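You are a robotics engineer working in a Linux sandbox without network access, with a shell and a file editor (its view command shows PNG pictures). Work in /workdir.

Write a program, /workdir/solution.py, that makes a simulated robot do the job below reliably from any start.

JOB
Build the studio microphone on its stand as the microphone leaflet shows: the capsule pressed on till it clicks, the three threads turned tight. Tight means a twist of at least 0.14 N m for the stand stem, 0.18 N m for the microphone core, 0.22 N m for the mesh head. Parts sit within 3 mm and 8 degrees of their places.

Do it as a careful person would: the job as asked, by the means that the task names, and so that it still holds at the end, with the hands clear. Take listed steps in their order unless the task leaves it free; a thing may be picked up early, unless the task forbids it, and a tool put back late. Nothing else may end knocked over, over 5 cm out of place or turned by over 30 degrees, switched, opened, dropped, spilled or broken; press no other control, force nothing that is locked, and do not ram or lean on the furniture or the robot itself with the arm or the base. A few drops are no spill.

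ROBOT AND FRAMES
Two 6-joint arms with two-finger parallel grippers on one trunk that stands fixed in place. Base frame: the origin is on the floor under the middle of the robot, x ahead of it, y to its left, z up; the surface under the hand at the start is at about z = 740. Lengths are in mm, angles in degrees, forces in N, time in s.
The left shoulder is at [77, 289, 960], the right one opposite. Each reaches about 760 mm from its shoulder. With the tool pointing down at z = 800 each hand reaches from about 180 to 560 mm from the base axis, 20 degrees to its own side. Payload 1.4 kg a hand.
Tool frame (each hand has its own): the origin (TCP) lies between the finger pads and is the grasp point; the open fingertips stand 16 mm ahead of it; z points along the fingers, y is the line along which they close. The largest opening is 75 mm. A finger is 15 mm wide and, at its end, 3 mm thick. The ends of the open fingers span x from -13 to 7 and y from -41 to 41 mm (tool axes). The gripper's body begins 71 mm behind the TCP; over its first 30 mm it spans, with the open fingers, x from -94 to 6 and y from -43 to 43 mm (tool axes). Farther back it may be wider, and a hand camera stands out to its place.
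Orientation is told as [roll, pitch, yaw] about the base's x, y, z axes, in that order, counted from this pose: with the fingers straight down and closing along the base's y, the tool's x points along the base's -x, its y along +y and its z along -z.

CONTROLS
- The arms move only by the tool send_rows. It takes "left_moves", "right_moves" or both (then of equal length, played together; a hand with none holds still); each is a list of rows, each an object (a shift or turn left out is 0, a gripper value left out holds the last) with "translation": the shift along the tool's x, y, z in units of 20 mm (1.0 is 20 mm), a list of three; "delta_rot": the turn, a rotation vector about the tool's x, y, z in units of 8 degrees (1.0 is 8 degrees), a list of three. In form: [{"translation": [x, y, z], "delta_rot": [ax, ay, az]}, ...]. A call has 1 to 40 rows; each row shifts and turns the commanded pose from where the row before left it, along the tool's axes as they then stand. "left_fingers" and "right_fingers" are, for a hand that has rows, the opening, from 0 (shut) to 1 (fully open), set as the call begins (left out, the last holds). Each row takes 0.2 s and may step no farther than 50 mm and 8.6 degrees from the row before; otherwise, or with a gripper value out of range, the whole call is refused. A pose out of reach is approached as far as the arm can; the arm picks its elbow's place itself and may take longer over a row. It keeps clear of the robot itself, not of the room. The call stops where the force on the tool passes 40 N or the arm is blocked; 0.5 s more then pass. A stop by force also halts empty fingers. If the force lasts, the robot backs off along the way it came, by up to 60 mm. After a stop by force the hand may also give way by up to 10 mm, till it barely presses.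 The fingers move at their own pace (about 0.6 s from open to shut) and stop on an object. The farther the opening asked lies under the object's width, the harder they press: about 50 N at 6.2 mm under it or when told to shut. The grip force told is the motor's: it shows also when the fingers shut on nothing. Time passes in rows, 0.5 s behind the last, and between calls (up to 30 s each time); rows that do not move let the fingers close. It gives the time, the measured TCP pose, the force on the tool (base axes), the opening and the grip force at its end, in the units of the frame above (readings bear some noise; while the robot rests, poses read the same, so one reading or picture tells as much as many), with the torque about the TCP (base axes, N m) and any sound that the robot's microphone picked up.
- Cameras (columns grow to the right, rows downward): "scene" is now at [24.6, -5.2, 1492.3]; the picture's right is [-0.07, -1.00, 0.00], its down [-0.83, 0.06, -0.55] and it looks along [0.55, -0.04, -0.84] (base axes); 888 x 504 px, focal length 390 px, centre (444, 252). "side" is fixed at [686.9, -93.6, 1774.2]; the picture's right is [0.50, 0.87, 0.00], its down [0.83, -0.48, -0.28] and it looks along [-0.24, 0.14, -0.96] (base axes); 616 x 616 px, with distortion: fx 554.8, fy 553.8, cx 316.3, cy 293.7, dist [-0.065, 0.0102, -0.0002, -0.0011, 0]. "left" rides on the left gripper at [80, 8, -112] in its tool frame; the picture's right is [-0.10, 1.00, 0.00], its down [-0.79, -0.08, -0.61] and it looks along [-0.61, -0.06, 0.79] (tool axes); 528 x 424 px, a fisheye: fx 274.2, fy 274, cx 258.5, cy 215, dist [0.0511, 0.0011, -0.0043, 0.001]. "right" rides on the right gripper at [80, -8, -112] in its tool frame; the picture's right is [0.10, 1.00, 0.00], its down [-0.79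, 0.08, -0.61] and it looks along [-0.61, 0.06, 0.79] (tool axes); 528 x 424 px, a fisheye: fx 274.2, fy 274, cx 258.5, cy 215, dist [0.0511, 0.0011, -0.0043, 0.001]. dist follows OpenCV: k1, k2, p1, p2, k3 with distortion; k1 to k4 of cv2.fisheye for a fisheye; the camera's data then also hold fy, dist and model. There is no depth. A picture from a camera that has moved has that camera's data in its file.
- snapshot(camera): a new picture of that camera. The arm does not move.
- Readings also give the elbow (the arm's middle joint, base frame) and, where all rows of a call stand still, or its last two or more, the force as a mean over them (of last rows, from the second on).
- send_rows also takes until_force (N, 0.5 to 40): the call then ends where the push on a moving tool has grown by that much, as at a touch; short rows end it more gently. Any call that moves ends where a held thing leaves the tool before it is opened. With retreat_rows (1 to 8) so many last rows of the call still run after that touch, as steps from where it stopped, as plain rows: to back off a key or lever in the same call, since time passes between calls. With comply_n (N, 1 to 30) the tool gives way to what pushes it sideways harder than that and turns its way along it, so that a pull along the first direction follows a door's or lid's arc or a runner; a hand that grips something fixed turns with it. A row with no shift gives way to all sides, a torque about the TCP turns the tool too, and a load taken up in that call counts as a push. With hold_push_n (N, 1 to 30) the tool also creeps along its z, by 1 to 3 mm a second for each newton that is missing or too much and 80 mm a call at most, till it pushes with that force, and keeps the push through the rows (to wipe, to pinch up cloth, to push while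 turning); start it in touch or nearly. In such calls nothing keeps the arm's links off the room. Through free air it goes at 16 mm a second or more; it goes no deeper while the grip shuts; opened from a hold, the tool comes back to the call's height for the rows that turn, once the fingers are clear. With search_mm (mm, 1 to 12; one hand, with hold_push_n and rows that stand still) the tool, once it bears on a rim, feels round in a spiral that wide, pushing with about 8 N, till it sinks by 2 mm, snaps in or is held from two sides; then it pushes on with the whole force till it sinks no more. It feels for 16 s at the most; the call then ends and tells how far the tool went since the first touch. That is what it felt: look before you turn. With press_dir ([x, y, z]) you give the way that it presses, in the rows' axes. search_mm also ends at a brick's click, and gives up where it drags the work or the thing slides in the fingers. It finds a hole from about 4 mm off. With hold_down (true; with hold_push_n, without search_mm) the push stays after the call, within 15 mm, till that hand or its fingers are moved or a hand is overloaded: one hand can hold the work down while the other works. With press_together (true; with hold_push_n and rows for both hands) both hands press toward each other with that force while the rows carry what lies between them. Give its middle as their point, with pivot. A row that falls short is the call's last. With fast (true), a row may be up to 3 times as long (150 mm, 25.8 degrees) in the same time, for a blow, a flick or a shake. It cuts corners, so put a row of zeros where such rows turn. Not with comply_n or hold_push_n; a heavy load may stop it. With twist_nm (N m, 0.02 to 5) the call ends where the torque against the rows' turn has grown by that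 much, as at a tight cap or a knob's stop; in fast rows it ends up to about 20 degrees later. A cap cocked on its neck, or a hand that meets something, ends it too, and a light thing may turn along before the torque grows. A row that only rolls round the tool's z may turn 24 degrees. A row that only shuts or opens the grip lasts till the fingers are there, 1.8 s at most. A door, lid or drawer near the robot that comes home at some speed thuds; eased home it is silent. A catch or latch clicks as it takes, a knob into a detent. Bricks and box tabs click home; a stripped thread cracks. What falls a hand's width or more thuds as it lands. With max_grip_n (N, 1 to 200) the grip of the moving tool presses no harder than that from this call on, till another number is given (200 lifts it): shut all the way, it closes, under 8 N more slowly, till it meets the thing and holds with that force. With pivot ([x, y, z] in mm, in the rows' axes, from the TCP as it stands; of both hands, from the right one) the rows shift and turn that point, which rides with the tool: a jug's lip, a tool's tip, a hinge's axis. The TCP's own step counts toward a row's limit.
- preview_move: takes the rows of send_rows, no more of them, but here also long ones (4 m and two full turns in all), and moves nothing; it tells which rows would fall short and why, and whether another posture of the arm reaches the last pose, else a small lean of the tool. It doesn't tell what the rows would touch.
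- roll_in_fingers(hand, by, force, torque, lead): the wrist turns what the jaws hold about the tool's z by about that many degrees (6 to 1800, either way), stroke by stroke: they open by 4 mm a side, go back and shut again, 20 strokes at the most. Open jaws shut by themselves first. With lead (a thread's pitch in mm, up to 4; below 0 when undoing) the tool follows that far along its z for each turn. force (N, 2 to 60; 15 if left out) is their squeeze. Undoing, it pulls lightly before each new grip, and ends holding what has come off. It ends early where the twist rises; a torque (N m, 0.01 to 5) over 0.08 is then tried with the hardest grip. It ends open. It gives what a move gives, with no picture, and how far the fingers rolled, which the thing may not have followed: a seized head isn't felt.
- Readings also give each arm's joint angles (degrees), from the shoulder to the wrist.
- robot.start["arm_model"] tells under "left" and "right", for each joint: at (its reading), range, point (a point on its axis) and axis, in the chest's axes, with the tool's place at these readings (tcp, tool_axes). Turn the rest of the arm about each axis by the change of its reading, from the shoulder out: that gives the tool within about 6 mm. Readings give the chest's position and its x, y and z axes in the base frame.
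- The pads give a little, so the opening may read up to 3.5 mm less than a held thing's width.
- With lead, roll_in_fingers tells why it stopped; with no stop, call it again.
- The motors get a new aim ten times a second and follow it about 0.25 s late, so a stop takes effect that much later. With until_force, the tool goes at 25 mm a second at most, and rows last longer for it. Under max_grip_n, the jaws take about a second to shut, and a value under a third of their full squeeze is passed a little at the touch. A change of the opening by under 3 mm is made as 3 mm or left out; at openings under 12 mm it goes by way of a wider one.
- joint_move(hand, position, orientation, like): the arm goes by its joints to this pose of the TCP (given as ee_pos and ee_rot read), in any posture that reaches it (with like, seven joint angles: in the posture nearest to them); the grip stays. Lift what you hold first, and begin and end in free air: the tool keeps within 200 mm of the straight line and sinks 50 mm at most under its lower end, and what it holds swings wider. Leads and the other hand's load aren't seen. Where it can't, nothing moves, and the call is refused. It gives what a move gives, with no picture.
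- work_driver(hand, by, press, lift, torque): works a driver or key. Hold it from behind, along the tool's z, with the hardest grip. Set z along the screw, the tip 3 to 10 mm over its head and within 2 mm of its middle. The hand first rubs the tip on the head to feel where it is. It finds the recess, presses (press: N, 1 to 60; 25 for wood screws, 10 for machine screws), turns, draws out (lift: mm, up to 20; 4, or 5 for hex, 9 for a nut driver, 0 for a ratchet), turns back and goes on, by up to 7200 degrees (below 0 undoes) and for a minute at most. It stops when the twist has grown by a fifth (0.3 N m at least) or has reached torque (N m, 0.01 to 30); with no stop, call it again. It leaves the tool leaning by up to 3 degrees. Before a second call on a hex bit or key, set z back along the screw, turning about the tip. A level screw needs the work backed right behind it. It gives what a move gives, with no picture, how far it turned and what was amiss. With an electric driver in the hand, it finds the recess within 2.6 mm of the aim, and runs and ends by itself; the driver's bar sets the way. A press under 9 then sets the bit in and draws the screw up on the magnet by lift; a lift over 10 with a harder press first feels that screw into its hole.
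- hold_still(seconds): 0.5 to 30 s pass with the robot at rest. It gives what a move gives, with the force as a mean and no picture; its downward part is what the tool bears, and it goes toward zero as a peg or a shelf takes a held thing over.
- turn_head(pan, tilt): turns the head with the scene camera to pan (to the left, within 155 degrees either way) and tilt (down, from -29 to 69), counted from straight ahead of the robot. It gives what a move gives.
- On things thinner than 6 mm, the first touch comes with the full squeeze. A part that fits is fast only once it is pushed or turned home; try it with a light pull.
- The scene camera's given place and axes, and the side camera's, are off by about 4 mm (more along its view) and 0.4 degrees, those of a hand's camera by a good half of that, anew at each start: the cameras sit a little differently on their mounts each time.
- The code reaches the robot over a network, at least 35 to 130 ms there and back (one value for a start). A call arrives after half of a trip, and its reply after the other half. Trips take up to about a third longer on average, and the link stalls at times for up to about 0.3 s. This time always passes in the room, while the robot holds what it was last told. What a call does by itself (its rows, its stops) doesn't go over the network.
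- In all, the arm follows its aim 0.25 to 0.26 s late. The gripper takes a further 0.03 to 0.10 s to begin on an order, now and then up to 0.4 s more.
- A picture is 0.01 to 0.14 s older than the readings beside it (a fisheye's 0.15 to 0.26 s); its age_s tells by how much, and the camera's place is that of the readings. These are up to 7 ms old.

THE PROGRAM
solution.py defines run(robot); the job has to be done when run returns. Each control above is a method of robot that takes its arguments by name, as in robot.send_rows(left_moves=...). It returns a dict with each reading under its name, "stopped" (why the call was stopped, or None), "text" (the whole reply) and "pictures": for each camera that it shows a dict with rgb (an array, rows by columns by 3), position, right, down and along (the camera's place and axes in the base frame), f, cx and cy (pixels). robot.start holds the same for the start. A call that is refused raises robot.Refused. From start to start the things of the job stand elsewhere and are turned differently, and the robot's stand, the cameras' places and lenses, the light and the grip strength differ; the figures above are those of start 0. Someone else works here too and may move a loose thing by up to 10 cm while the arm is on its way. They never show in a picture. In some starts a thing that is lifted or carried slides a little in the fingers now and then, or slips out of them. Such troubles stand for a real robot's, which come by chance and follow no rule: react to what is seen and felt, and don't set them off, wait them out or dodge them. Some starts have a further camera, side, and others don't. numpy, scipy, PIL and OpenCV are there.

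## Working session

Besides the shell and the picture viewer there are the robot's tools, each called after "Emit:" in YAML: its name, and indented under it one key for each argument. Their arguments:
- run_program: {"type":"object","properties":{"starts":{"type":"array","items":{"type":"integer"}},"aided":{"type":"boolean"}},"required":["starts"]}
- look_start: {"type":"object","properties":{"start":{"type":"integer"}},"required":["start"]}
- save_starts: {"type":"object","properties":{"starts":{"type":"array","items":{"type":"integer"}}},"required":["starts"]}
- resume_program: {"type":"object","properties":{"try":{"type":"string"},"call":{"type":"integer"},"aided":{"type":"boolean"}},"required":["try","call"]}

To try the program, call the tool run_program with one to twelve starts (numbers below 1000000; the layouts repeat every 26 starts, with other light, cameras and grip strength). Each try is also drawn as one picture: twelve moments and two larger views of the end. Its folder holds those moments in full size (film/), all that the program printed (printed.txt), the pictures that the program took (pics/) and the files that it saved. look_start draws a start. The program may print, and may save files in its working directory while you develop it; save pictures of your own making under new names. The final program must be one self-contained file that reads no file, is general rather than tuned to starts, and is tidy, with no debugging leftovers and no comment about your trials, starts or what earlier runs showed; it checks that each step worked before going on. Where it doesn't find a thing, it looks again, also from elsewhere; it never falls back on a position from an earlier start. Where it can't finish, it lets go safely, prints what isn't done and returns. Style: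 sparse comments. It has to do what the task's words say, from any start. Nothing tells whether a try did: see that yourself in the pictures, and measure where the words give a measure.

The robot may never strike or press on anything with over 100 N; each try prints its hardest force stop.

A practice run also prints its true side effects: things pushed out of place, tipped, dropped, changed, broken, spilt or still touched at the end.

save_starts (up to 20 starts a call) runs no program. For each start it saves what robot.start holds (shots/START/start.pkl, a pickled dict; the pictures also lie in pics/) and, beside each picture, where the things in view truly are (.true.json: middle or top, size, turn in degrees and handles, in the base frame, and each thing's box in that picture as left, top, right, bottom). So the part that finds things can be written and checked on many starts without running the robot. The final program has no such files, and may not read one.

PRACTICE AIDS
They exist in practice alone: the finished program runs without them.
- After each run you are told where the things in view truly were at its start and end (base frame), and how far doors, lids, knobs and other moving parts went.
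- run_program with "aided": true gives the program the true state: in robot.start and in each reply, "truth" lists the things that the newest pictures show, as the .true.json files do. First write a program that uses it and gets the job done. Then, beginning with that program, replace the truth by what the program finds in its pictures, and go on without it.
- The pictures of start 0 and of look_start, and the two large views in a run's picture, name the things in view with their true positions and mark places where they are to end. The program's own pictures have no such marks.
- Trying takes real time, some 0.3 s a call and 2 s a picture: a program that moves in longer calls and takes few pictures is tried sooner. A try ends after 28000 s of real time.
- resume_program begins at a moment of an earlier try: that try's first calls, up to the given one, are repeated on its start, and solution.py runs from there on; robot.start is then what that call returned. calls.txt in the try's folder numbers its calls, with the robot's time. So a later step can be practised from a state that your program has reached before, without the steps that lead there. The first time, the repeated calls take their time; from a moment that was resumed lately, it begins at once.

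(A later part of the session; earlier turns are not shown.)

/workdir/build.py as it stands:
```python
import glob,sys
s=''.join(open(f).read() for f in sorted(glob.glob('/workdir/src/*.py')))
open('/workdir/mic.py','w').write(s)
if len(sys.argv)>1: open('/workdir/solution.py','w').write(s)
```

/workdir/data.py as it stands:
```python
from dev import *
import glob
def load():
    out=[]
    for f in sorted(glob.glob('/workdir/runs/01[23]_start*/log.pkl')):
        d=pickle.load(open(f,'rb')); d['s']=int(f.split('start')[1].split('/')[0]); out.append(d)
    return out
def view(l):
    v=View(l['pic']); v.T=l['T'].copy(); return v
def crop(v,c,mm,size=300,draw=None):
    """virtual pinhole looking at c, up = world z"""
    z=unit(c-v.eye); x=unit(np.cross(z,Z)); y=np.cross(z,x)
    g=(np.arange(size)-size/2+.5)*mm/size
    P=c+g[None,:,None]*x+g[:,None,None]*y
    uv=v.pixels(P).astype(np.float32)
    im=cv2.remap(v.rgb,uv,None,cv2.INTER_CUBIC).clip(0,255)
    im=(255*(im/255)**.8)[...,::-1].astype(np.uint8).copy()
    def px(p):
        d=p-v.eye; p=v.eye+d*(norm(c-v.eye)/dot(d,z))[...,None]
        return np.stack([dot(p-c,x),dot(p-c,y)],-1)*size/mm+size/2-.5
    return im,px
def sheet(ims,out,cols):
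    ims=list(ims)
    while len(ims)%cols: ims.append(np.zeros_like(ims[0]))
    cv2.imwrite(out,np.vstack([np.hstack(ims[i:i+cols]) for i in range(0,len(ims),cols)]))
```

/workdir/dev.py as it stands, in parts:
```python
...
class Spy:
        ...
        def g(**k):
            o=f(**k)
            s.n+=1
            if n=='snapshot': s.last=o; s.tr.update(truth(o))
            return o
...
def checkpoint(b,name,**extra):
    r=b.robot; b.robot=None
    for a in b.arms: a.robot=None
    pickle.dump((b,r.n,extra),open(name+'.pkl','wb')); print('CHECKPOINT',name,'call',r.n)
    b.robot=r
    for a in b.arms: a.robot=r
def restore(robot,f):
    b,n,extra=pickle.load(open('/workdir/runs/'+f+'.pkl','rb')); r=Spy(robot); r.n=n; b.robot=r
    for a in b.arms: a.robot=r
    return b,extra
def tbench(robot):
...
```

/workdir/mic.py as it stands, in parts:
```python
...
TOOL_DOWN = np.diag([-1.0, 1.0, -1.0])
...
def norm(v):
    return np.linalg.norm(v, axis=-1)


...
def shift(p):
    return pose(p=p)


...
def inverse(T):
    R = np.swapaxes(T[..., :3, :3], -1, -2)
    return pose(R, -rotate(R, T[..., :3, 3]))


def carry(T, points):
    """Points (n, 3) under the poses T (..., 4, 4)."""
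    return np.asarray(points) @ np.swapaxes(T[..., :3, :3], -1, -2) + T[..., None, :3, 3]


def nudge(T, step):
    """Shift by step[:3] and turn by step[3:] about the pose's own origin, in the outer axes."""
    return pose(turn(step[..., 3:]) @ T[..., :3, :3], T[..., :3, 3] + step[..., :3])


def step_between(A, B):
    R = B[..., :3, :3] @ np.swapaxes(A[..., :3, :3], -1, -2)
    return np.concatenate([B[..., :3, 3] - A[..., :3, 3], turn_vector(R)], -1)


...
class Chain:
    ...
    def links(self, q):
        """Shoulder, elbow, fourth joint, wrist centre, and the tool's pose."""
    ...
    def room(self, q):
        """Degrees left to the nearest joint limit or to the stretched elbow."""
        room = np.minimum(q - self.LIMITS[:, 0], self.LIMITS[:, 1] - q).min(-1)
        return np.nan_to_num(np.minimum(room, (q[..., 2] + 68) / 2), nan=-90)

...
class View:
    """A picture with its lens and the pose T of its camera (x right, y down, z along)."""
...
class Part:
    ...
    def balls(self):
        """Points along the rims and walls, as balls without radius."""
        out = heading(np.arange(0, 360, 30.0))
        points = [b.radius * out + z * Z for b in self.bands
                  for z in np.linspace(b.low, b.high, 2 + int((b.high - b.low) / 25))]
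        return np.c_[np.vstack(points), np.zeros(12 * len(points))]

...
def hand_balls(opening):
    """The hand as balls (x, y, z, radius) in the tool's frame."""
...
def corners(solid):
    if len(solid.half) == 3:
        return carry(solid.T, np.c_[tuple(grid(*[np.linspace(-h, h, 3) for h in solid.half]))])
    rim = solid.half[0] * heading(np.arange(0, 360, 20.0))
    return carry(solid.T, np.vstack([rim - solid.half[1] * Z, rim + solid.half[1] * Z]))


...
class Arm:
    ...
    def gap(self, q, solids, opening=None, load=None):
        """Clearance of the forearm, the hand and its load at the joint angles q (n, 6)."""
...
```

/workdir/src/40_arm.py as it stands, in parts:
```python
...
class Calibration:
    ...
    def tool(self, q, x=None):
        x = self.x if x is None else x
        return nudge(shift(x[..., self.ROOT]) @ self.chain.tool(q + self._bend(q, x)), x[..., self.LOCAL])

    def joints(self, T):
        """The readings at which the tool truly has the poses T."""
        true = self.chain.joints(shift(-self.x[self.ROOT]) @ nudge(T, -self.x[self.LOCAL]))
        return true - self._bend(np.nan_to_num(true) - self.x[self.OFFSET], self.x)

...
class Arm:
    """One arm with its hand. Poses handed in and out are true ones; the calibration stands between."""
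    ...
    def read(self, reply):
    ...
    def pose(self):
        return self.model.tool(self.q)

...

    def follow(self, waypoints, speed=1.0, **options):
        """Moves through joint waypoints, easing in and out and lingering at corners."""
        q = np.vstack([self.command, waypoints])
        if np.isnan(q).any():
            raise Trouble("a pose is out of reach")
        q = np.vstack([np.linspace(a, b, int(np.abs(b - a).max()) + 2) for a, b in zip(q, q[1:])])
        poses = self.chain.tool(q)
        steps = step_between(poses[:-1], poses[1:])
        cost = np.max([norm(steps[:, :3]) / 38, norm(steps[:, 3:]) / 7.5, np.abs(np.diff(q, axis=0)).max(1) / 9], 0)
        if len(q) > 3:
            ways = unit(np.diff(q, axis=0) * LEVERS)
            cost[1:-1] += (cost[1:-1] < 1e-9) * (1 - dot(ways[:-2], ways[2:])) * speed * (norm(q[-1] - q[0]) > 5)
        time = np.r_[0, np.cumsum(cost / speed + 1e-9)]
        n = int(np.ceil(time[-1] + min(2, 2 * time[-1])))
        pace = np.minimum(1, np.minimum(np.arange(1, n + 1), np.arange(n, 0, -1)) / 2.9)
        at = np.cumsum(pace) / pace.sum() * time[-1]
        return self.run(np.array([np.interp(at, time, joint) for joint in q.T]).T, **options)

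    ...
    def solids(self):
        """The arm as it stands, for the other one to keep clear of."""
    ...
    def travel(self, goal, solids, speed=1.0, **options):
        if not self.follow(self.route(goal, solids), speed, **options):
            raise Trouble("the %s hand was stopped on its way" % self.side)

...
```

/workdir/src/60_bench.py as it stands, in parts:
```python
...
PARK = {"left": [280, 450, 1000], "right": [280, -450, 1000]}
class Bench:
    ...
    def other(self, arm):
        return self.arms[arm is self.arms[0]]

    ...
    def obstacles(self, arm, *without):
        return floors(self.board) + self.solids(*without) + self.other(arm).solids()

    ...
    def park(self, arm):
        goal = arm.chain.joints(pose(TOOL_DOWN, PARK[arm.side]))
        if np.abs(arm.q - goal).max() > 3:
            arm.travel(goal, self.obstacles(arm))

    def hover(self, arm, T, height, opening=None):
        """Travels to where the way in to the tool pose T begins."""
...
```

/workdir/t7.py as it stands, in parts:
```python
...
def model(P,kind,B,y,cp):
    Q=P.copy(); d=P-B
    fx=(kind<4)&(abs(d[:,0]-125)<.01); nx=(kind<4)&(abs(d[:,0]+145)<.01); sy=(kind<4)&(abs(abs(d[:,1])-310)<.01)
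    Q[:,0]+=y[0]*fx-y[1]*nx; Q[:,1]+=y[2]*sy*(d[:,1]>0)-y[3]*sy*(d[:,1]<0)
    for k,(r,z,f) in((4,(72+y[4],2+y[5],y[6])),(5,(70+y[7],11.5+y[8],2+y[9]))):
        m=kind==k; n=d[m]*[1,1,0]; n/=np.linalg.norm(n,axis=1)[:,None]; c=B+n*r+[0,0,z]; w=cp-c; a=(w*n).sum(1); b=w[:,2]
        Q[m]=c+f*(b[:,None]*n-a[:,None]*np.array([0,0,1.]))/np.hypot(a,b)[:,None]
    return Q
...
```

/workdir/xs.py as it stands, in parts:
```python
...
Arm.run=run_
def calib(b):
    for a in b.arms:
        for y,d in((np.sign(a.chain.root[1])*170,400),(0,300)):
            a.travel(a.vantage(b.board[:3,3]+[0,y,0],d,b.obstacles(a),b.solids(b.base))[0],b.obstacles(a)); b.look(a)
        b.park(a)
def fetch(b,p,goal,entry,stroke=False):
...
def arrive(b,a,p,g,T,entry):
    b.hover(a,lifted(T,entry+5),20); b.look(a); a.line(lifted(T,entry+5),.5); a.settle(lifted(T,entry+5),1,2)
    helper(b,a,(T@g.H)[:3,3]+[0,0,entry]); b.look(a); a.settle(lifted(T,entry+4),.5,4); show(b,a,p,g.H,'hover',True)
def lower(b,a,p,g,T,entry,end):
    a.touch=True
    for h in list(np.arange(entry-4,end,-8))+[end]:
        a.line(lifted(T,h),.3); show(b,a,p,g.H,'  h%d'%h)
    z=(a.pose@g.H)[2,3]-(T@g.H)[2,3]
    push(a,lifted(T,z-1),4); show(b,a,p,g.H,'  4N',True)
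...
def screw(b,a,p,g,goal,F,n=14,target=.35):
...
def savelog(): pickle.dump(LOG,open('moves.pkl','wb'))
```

View /workdir/pics/a.png

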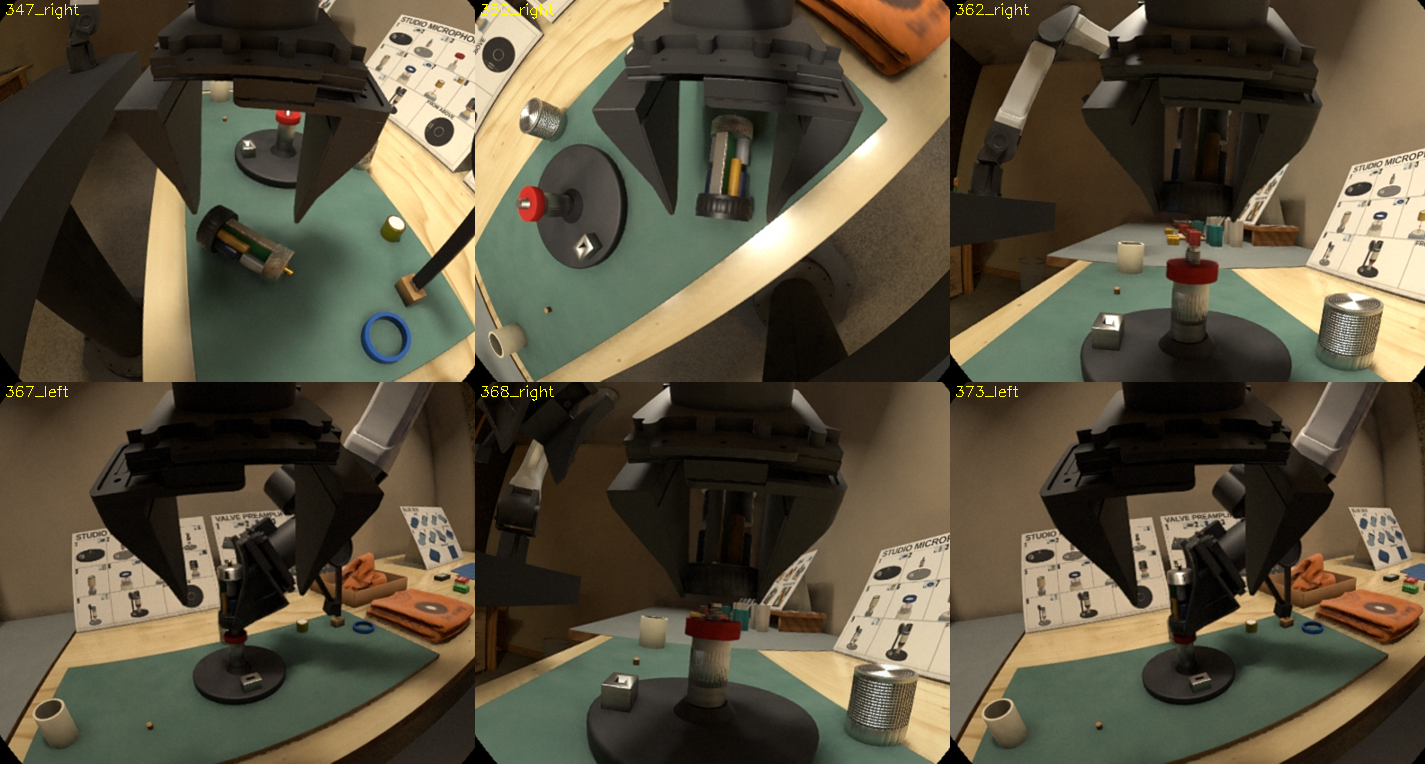

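```bash
cd /workdir; python3 - <<'EOF'
import pickle,numpy as np
np.set_printoptions(precision=1,suppress=True,linewidth=200)
L=pickle.load(open('runs/024_start6/moves.pkl','rb'))
for i,(s,c0,C,q0,q,ld,t) in enumerate(L[:62]):
    if s=='right' or i%4==0: print(i,s,len(C),C[-1],'lead0',c0-q0,'lead',C[-1]-q,ld,t)
from dev import *
b,n,e=pickle.load(open('runs/020_start6/on.pkl','rb')); a=b.arms[1]
for k in (0,2): print(L[k][2],a.chain.room(L[k][2]))
EOF
```

```text
0 right 6 [ 42.5  59.9 -51.3  -4.3   9.6 103.4] lead0 [ 0.5  1.8 -1.7  0.4 -0.4 -0.3] lead [ 0.4  0.4 -0.5 -0.4 -0.2 -0.5] 0 False
2 right 24 [-29.6   7.    2.6  -9.6  -0.   29.6] lead0 [ 0.4  0.4 -0.5 -0.4 -0.2 -0.5] lead [ 0.7 -1.2  1.9 -0.8 -0.3 -1.3] 0 False
4 left 1 [  6.3  33.9   2.1 -48.6  -6.1 -37.9] lead0 [-0.   0.1  0.2 -0.4 -0.3 -0.5] lead [ 0.  -0.1  0.2 -0.1 -0.  -0.3] 0 False
8 left 1 [ 15.8  50.5  -7.  -44.7  -6.5  72.2] lead0 [ 0.1  0.5 -0.2  0.1  0.1  0. ] lead [ 0.1  0.4 -0.1 -0.2 -0.1  0.3] 0 False
12 left 1 [ 15.3  50.7  -6.9 -45.8  -6.4  72.5] lead0 [-0.1 -0.3 -0.4 -0.  -0.   0.1] lead [ 0.1 -0.2 -0.4  0.4  0.   0.1] 0 False
16 left 4 [-37.7  34.1  -2.5 -55.1  -0.3  -4.3] lead0 [ 0.2  1.  -0.7  0.3 -0.  -0.3] lead [-0.1  0.6 -0.4  0.1  0.  -0.1] 24 False
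18 right 13 [ 39.2 -17.3  42.  -64.9   2.4  -0.4] lead0 [ 0.7 -1.2  1.9 -0.8 -0.3 -1.3] lead [ 1.4  0.4  1.1 -1.8 -1.  -0.8] 0 False
20 left 2 [-37.2  33.9  -3.4 -54.7  -0.6  -4.3] lead0 [ 0.2  0.6 -0.9  0.4 -0.2 -0.1] lead [ 0.4 -0.3 -0.5  0.  -0.2 -0. ] 24 False
24 left 3 [-37.6  35.4  -0.5 -58.2  -0.4  -4.3] lead0 [ 0.1  1.  -0.7  0.3  0.  -0.2] lead [ 0.   0.6 -0.3 -0.2  0.1 -0.1] 24 True
28 left 4 [-37.8  35.8   0.6 -59.8  -0.4  -4.1] lead0 [ 0.2  1.5  0.5  1.4  0.  -0.2] lead [-0.1  0.2 -0.1  0.1  0.   0. ] 24 True
31 right 13 [-29.6   7.    2.6  -9.6  -0.   29.6] lead0 [ 1.4  0.4  1.1 -1.8 -1.  -0.8] lead [ 0.4 -0.4  1.2 -0.6 -0.3 -0.6] 0 False
32 left 16 [ 29.6   7.    2.6  -9.6  -0.  -29.6] lead0 [ 0.  -0.1 -1.   0.5  0.1  0.1] lead [ 0.1  0.1 -0.3  0.3 -0.2 -0. ] 0 False
36 left 5 [-13.9  41.2   4.3 -73.5   9.4  16.1] lead0 [-0.2  0.9 -0.2 -0.3  0.4  0.2] lead [ 0.   0.6 -0.4  0.   0.1  0.1] 0 False
40 left 1 [-13.9  43.1   4.1 -74.5   9.7  16.1] lead0 [-0.1  0.9 -0.7  0.5  0.3  0.2] lead [ 0.   0.8 -0.7  0.7  0.   0. ] 0 False
44 left 5 [-60.3  44.2  -0.8 -76.5   8.3  11.1] lead0 [-0.   0.6 -1.2  0.1 -0.1  0.2] lead [ 0.   0.  -0.4 -0.8  0.1 -0.1] 120 False
48 left 2 [-60.3  45.6  -0.  -78.8   8.5  11.1] lead0 [ 0.   0.1 -0.2 -0.8  0.2 -0.1] lead [ 0.   0.6  0.5 -0.6  0.3 -0.1] 120 False
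52 left 6 [-60.2  40.2  -3.4 -70.8   8.3  11.2] lead0 [ 0.2  1.4  0.4  1.3  0.2 -0.1] lead [ 0.1 -0.2 -0.9  0.8 -0.1  0. ] 0 False
54 right 12 [ 29.8  14.2  26.6 -47.7   6.3  40. ] lead0 [ 0.4 -0.4  1.2 -0.6 -0.3 -0.6] lead [ 1.2  1.1  0.1 -0.9 -0.1 -0.7] 0 False
55 right 1 [ 29.8  14.2  26.6 -47.7   6.3  40. ] lead0 [ 1.2  1.1  0.1 -0.9 -0.1 -0.7] lead [ 1.1  0.9 -0.1 -0.7 -0.1 -0.9] 0 False
56 right 20 [ 13.3  35.3  19.4 -40.5  31.3 -55.1] lead0 [ 1.1  0.9 -0.1 -0.7 -0.1 -0.9] lead [ 0.5  0.8  0.8 -2.   0.3 -1.2] 0 False
57 right 5 [ 13.8  40.9  20.1 -47.9  31.4 -56.8] lead0 [ 0.5  0.8  0.8 -2.   0.3 -1.2] lead [ 0.9  1.  -0.  -1.3  0.3 -1. ] 0 False
58 right 2 [ 14.7  41.8  20.1 -49.2  31.6 -57.8] lead0 [ 0.9  1.  -0.  -1.3  0.3 -1. ] lead [ 0.7  0.9 -0.1 -1.5  0.4 -0.9] 0 False
59 right 2 [ 14.7  40.6  20.1 -49.4  31.6 -57.8] lead0 [ 0.7  0.9 -0.1 -1.5  0.4 -0.9] lead [ 0.7 -0.3  0.  -1.7  0.3 -0.9] 0 False
60 right 2 [ 14.6  42.   19.9 -51.   31.7 -57.9] lead0 [ 0.7 -0.3  0.  -1.7  0.3 -0.9] lead [ 0.7  0.8 -0.1 -1.8  0.1 -1. ] 0 False
61 right 2 [ 14.8  43.1  19.6 -51.   31.1 -57.9] lead0 [ 0.7  0.8 -0.1 -1.8  0.1 -1. ] lead [ 0.7  1.5 -0.4 -1.3 -0.2 -0.7] 0 False
[[ 40.   66.  -50.9  -7.   16.8 106.7]
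 [ 40.   65.1 -50.3  -7.1  16.6 106.7]
 [ 40.8  63.  -50.   -6.6  14.3 105.5]
 [ 41.6  61.3 -50.3  -5.6  12.  104.5]
 [ 42.2  60.4 -50.9  -4.8  10.4 103.8]
 [ 42.5  59.9 -51.3  -4.3   9.6 103.4]] [5.  5.1 4.6 3.6 2.8 2.3]
[[ 41.6  58.  -49.7  -5.2   9.6 102.6]
 [ 39.7  54.  -46.5  -7.    9.5 100.9]
 [ 36.9  48.1 -41.9  -9.6   9.3  98.3]
 [ 34.1  42.2 -37.1 -12.3   9.1  95.8]
 [ 31.3  36.1 -32.3 -15.    8.9  93.2]
 [ 28.3  29.9 -27.3 -17.7   8.7  90.5]
 [ 25.9  28.2 -25.6 -17.8   8.4  88. ]
 [ 22.4  26.9 -23.8 -17.3   7.9  84.3]
 [ 19.   25.5 -22.1 -16.8   7.3  80.7]
 [ 15.5  24.2 -20.3 -16.3   6.8  77.1]
 [ 12.1  22.9 -18.6 -15.8   6.3  73.4]
 [  8.6  21.6 -16.8 -15.3   5.8  69.8]
 [  5.2  20.3 -15.1 -14.8   5.3  66.2]
 [  1.7  19.  -13.3 -14.3   4.7  62.5]
 [ -1.8  17.6 -11.5 -13.7   4.2  58.9]
 [ -5.2  16.3  -9.8 -13.2   3.7  55.3]
 [ -8.7  15.   -8.  -12.7   3.2  51.6]
 [-12.1  13.7  -6.3 -12.2   2.6  48. ]
 [-15.6  12.3  -4.5 -11.7   2.1  44.3]
 [-19.1  11.   -2.7 -11.2   1.6  40.7]
 [-22.5   9.7  -1.  -10.7   1.1  37. ]
 [-26.    8.4   0.8 -10.2   0.5  33.4]
 [-28.4   7.5   2.   -9.8   0.2  30.9]
 [-29.6   7.    2.6  -9.6  -0.   29.6]] [ 3.2  5.   7.6 10.3 13.  15.7 15.8 15.3 14.8 14.3 13.8 13.3 12.8 12.3 11.7 11.2 10.7 10.2  9.7  9.2  8.7  8.2  7.8  7.6]
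```

```bash
cd /workdir; python3 - <<'EOF'
from dev import *
np.set_printoptions(precision=2)
L=pickle.load(open('runs/024_start6/moves.pkl','rb'))
b,n,e=pickle.load(open('runs/020_start6/on.pkl','rb')); c=b.arms[1].chain
R=[(C[-1],q) for s,c0,C,q0,q,ld,t in L[2:] if s=='right' and not t]
from scipy.optimize import least_squares
def W(x): return nudge(pose(),x)
def res(x): return np.concatenate([c.joints(W(x)@c.tool(cm))-q for cm,q in R])
x=least_squares(res,np.zeros(6)).x; print(x,res(x).reshape(-1,6).std(0))
for k in (0,2):
    s,c0,C,q0,q,ld,t=L[k]
    print(k,'start: implied robot cmd - mine',c.joints(W(x)@c.tool(c0))-c0,' q0-mine',q0-c0)
    for cm in C[::3]: print('    ',c.joints(W(x)@c.tool(cm))-cm,step_between(c.tool(cm),W(x)@c.tool(cm)))
EOF
```

```text
[-2.15 -8.78  4.6  -0.23  0.12  0.07] [0.21 0.45 0.3  0.62 0.42 0.24]
0 start: implied robot cmd - mine [-0.37 -1.26  1.69 -0.06 -0.16  0.45]  q0-mine [-0.46 -1.77  1.68 -0.35  0.42  0.33]
     [-0.37 -1.19  1.54  0.02 -0.16  0.45] [-0.41 -5.    3.56 -0.23  0.12  0.07]
     [-0.37 -1.04  1.21  0.17 -0.13  0.44] [-0.33 -4.86  3.56 -0.23  0.12  0.07]
2 start: implied robot cmd - mine [-0.36 -1.01  1.13  0.2  -0.12  0.43]  q0-mine [-0.41 -0.45  0.52  0.37  0.23  0.53]
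     [-0.37 -0.9   0.88  0.33 -0.11  0.44] [-0.26 -4.75  3.57 -0.23  0.12  0.07]
     [-0.42 -0.28 -0.41  1.   -0.06  0.51] [-0.03 -4.42  3.74 -0.23  0.12  0.07]
     [-0.49  0.05 -1.05  1.3   0.    0.59] [ 0.18 -4.2   4.01 -0.23  0.12  0.07]
     [-0.53  0.21 -1.34  1.38 -0.05  0.63] [ 0.3  -4.21  4.39 -0.23  0.12  0.07]
     [-0.56  0.36 -1.58  1.43 -0.11  0.66] [ 0.4  -4.25  4.76 -0.23  0.12  0.07]
     [-0.57  0.48 -1.78  1.44 -0.16  0.67] [ 0.49 -4.31  5.11 -0.23  0.12  0.07]
     [-0.57  0.59 -1.94  1.43 -0.21  0.66] [ 0.55 -4.37  5.42 -0.23  0.12  0.07]
     [-0.54  0.68 -2.05  1.39 -0.25  0.62] [ 0.59 -4.44  5.67 -0.23  0.12  0.07]
```

```bash
cd /workdir; python3 - <<'EOF'
p='/workdir/src/40_arm.py'; s=open(p).read()
s=s.replace('''    def follow(''','''    def go_by_joints(self, position):
        """Goes to a place in free air, tool down; the robot's command is then known exactly."""
        self.read(self.robot.joint_move(hand=self.side, position=position, orientation=[0, 0, 0]))
        self.command = self.chain.joints(pose(TOOL_DOWN, position))

    def follow(''')
open(p,'w').write(s)
p='/workdir/src/60_bench.py'; s=open(p).read()
s=s.replace('''            arm.travel(goal, self.obstacles(arm))
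''','''            arm.travel(goal, self.obstacles(arm))
            arm.go_by_joints(PARK[arm.side])
''')
open(p,'w').write(s)
p='/workdir/dev.py'; s=open(p).read()
s=s.replace('''b.robot=r
    for a in b.arms: a.robot=r
    return b,extra''','''b.robot=r
    for a in b.arms:
        a.robot=r; a.read(robot.start)
        if np.abs(a.q-a.chain.joints(pose(TOOL_DOWN,PARK[a.side]))).max()<4: a.go_by_joints(PARK[a.side])
        elif not keep: a.command=a.q.copy()
    return b,extra''').replace("def restore(robot,f):","def restore(robot,f,keep=False):")
open(p,'w').write(s)
p='/workdir/xs.py'; s=open(p).read()
s=s.replace("def calib(b):","""_gbj=Arm.go_by_joints
def gbj(self,p):
    l=self.command-self.q
    if np.abs(l).max()>.7: print('   LEAD at park',self.side,l)
    _gbj(self,p)
Arm.go_by_joints=gbj
def calib(b):""")
open(p,'w').write(s)
EOF
python3 build.py
cat > solution.py <<'EOF'
import sys
sys.path.insert(0,'/workdir')
from xs import *
def run(robot):
    b,e=restore(robot,'024_start6/damper')
    np.set_printoptions(precision=1)
    try:
        p=b.parts[2]; goal=b.base.pose@shift([0,0,74]); a,g,T=fetch(b,p,goal,10,True); arrive(b,a,p,g,T,10); lower(b,a,p,g,T,10,2)
        if (a.pose@g.H)[2,3]-goal[2,3]>8: return
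        checkpoint(b,'core_on',g=g,side=a.side); screw(b,a,p,g,goal,18,target=.25); b.park(b.other(a)); b.park(a); checkpoint(b,'core')
    finally: savelog()
EOF
```

```text
(no output)
```

Emit:
resume_program:
  try: "024_start6"
  call: 271
  aided: true

```text
start 6: the program crashed; ended at 527 s after 33 calls; force stops 0; side effects: mic shield is still touched; picture: runs/025_start6/film.png
truly, at the start (base frame, mm): rubber damper middle [497.0, 349.0, 753.0], turned -62.0 degrees; microphone sleeve middle [363.0, 290.0, 776.0], turned 0.0 degrees; trim ring middle [444.0, -242.0, 756.0], turned 157.0 degrees; pop shield middle [492.0, -210.0, 852.0], turned -90.0 degrees; stand stem middle [434.0, 253.0, 764.0], turned -90.0 degrees; microphone core middle [541.0, 205.0, 771.0], turned 80.0 degrees; microphone capsule middle [515.0, -136.0, 762.0], turned -27.0 degrees; mesh head middle [549.0, 7.0, 775.0], turned -93.0 degrees; microphone stand base middle [430.0, 30.0, 768.0], turned -90.0 degrees; microphone work board middle [420.0, 30.0, 754.0], turned -90.0 degrees
truly, at the end (base frame, mm): rubber damper middle [430.0, 29.0, 821.0], turned 159.0 degrees; microphone sleeve middle [363.0, 290.0, 776.0], turned 0.0 degrees; trim ring middle [444.0, -242.0, 756.0], turned 157.0 degrees; pop shield middle [494.0, -210.0, 852.0], turned -90.0 degrees; stand stem middle [430.0, 30.0, 805.0], turned -145.0 degrees; microphone core middle [342.0, -138.0, 772.0], turned -74.0 degrees; microphone capsule middle [515.0, -136.0, 762.0], turned -27.0 degrees; mesh head middle [549.0, 7.0, 775.0], turned -93.0 degrees; microphone work board middle [420.0, 30.0, 754.0], turned -90.0 degrees; microphone stand base middle [430.0, 30.0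, 768.0], turned -90.0 degrees; folded orange t-shirt middle [413.0, -410.0, 771.0], turned -89.0 degrees; folded orange t-shirt middle [423.0, -406.0, 750.0], turned -91.0 degrees; yellow block middle [465.0, 758.0, 752.0], turned -86.0 degrees
   LEAD at park right [ 0.5 -0.5  1.3 -0.7 -0.3 -0.7]
  locate microphone core err [ 2.4  1.  -0. ] axis [0.98, 0.03, -0.21] [-297, 4168]
  plan microphone core left lean 120 [ 34.9   0.  -11.7] w 33.0 cost 2.3 [[  0.7  -0.7   0. ]
 [311.3 -99.4 773.8]]
  locate microphone core err [1.1 0.7 0.7] axis [0.99, 0.12, -0.07] [-1234, 7131]
  gripped 35.2 28.0 miss [-2.1  0.9 -1.3  0.1  0.1  0.2]
   LEAD at park left [ 0.1 -0.8  0.4  0.1 -0.3 -0.1]
  locate microphone core err [-1.  -0.8  0.6] axis [0.73, -0.68, -0.09] [10363, -3335]
  plan microphone core right lean 60 [ 6.3  0.  13.3] w 43.6 cost 0.9 None
  locate microphone core err [-2.3 -0.7  3.5] axis [-0.65, 0.76, 0.04] [948, 1238]
Traceback (most recent call last):
  File "solution.py", line 8, in run
    p=b.parts[2]; goal=b.base.pose@shift([0,0,74]); a,g,T=fetch(b,p,goal,10,True); arrive(b,a,p,g,T,10); lower(b,a,p,g,T,10,2)
                                                          ~~~~~^^^^^^^^^^^^^^^^^^
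  File "/workdir/xs.py", line 29, in fetch
    m,H=tpick(b,p,finish); a=m.arm; g=Grip(H,m.grip.width,0)
        ~~~~~^^^^^^^^^^^^
  File "/workdir/dev.py", line 83, in tpick
    H=b.close_on(a,p,T,m.grip.width); print('  gripped',a.opening,a.reply[a.side+'_gripper_force'],'miss',step_between(T,a.pose))
  File "/workdir/mic.py", line 1363, in close_on
    self.descend(arm, T)
    ~~~~~~~~~~~~^^^^^^^^
  File "/workdir/mic.py", line 1354, in descend
    way = arm.way_out(T, height, self.obstacles(arm))[::-1]
          ~~~~~~~~~~~^^^^^^^^^^^^^^^^^^^^^^^^^^^^^^^^
  File "/workdir/mic.py", line 1132, in way_out
    raise Trouble("a pose is out of reach")
mic.Trouble: a pose is out of reach
```

```bash
cd /workdir; python3 - <<'EOF'
from mont import *
f=sorted(glob.glob('runs/025_start6/pics/*.png'))
im=cv2.imread('runs/025_start6/film.png'); print(im.shape); cv2.imwrite('pics/a.png',im[600:])
from dev import *
L=pickle.load(open('runs/025_start6/moves.pkl','rb'))
b,n,e=pickle.load(open('runs/024_start6/damper.pkl','rb')); a=b.arms[1]
for s,c0,C,q0,q,ld,t in L[-3:]: print(s,len(C),C[-1],'lead',C[-1]-q,a.gap(C,b.solids()[7:9],55))
q=L[-1][2][-1]; T=a.model.tool(q); print(T, a.chain.links(q)[:4])
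print(carry(inverse(T),corners(b.solids()[8]))[::3])
EOF
```

```text
(1000, 1280, 3)
right 12 [ 30.   14.2  26.6 -47.7   6.3  40. ] lead [ 0.3  0.5  0.1 -0.3  0.2  0.3] [40. 40. 40. 40. 40. 40. 40. 40. 40. 40. 40. 40.]
right 1 [ 30.   14.2  26.6 -47.7   6.3  40. ] lead [ 0.3  0.4 -0.  -0.3  0.2  0.1] [40.]
right 20 [ 12.5  35.7  19.3 -38.9  31.9 -52.8] lead [-0.2  0.4  0.3 -0.1  0.2 -0.1] [40. 40. 40. 40. 40. 40. 40. 40. 40. 40. 40. 40. 40. 40. 40. 40. 40. 40. 40. 40.]
[[  -0.7    0.7   -0.3  310.4]
 [   0.5    0.7    0.5 -122.3]
 [   0.6    0.2   -0.8  828.3]
 [   0.     0.     0.     1. ]] (array([  79.5, -295.6,  960. ]), array([ 229.9, -262.2, 1174.4]), array([ 414.9, -221.1, 1008. ]), array([ 394.8, -225.6,  936.9]))
[[-208.4   38.9  -44.2]
 [-204.5   44.7  -40.2]
 [-200.5   50.4  -36.2]
 [-210.3   41.   -45.1]
 [-206.4   46.7  -41.1]
 [-202.5   52.4  -37.2]
 [-212.3   43.   -46.1]
 [-208.4   48.7  -42.1]
 [-204.5   54.5  -38.1]]
```

View /workdir/pics/a.png

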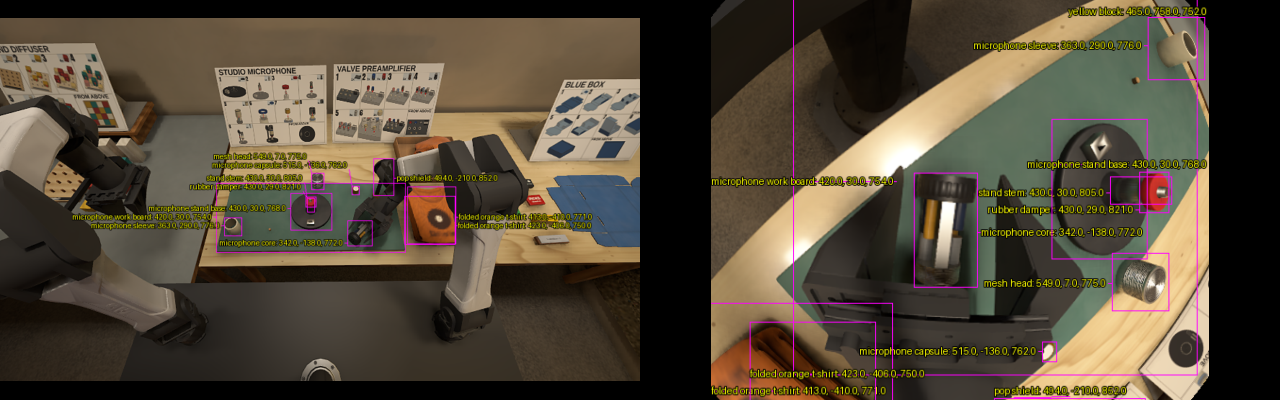

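```bash
cd /workdir; cat > t21.py <<'EOF'
from data import *
class R: pass
ims=[]
for s,cam in ((0,'scene'),(0,'side'),(10,'scene'),(10,'side')):
    r=R(); r.start=pickle.load(open('shots/%d/start.pkl'%s,'rb')); v=View(r.start['pictures'][cam])
    for h in ('left','right'):
        a=Arm(r,h); sh,el,fo,ce,T=a.chain.links(a.q); im,px=crop(v,ce,420,420)
        B=a.balls(a.q[None],75,np.zeros((0,4))) if hasattr(a,'balls') else None
        if B is None:
            hb=hand_balls(75); C=np.vstack([carry(T,hb[:,:3]),fo,(2*fo+el)/3]); Rr=np.r_[hb[:,3],55,55]
        else: C,Rr=B[0][0],B[1]
        for c,rad in zip(C,Rr):
            if rad>15: cv2.circle(im,tuple(px(c[None])[0].round().astype(int)),int(rad*norm(ce-v.eye)/norm(c-v.eye)),(0,255,255),1)
        for c in (fo,ce,el): cv2.circle(im,tuple(px(c[None])[0].round().astype(int)),3,(255,0,255),-1)
        ims.append((255*(im/255.)**.7).astype(np.uint8))
sheet(ims,'pics/a.png',4)
EOF
python3 t21.py
```

```text
(no output)
```

View /workdir/pics/a.png

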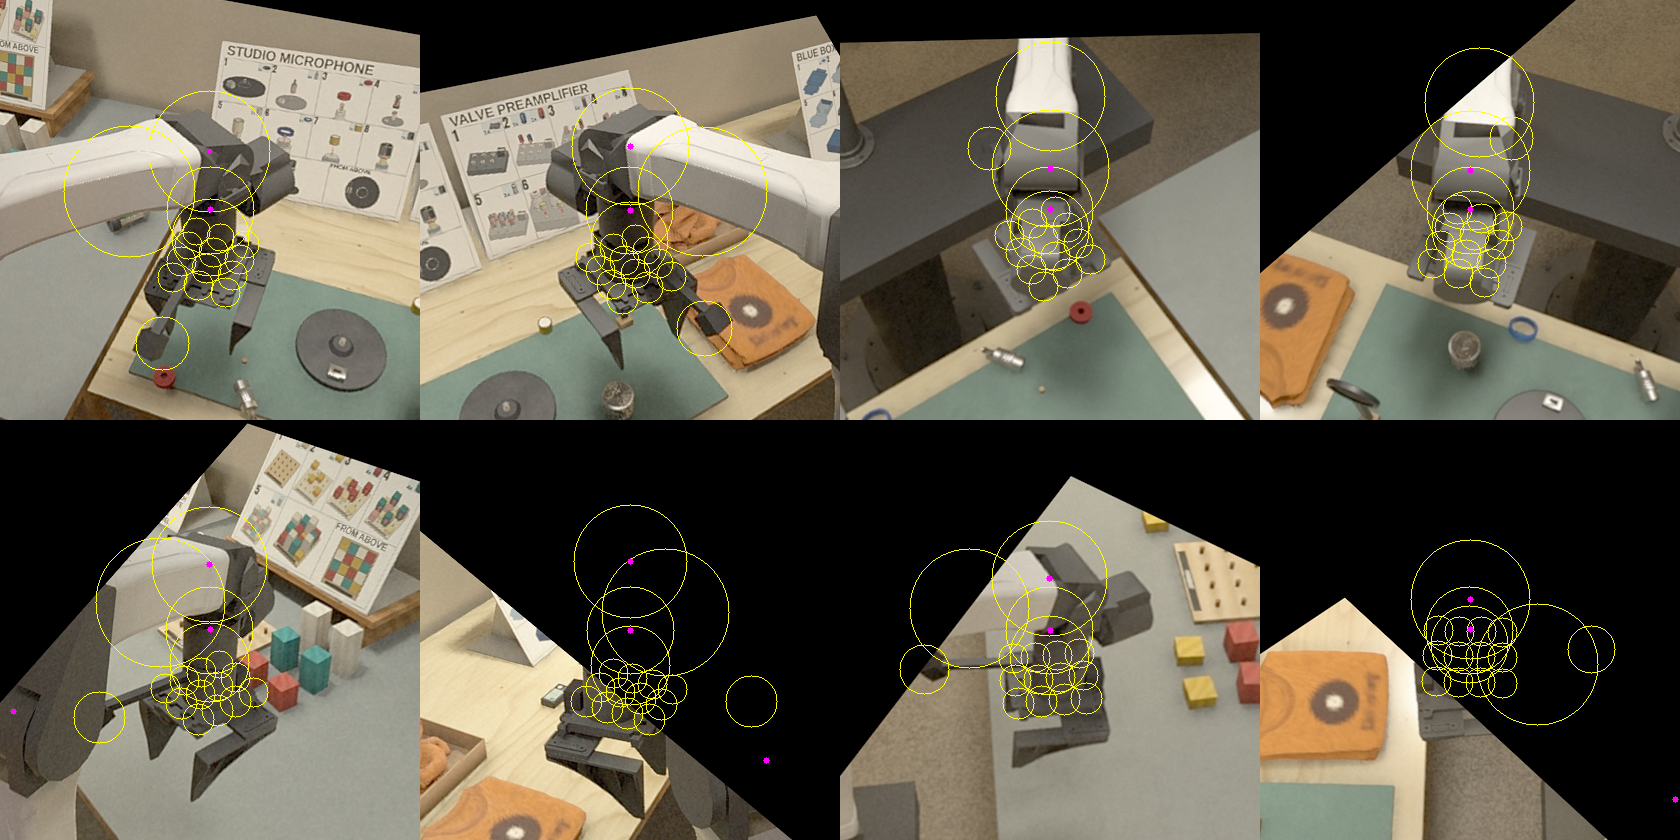

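```bash
cd /workdir; wc -l src/*.py *.py
```

```text
   200 src/10_geometry.py
   220 src/20_camera.py
   126 src/30_parts.py
    83 src/35_room.py
   224 src/37_sight.py
   304 src/40_arm.py
   131 src/50_grasp.py
    80 src/60_bench.py
     4 build.py
    39 collect.py
    25 data.py
    87 dev.py
    53 kin.py
  1368 mic.py
    24 mont.py
    13 ov.py
    11 solution.py
    15 t1.py
    11 t10.py
    18 t11.py
    11 t12.py
    15 t13.py
     9 t14.py
    34 t15.py
    30 t16.py
    38 t17.py
    26 t18.py
    38 t2.py
    28 t20.py
    16 t21.py
    36 t3.py
    14 t4.py
     9 t5.py
    39 t6.py
    42 t7.py
    12 t8.py
    36 t9.py
    94 vis0.py
    25 x_stem.py
    66 xs.py
  3654 total
```

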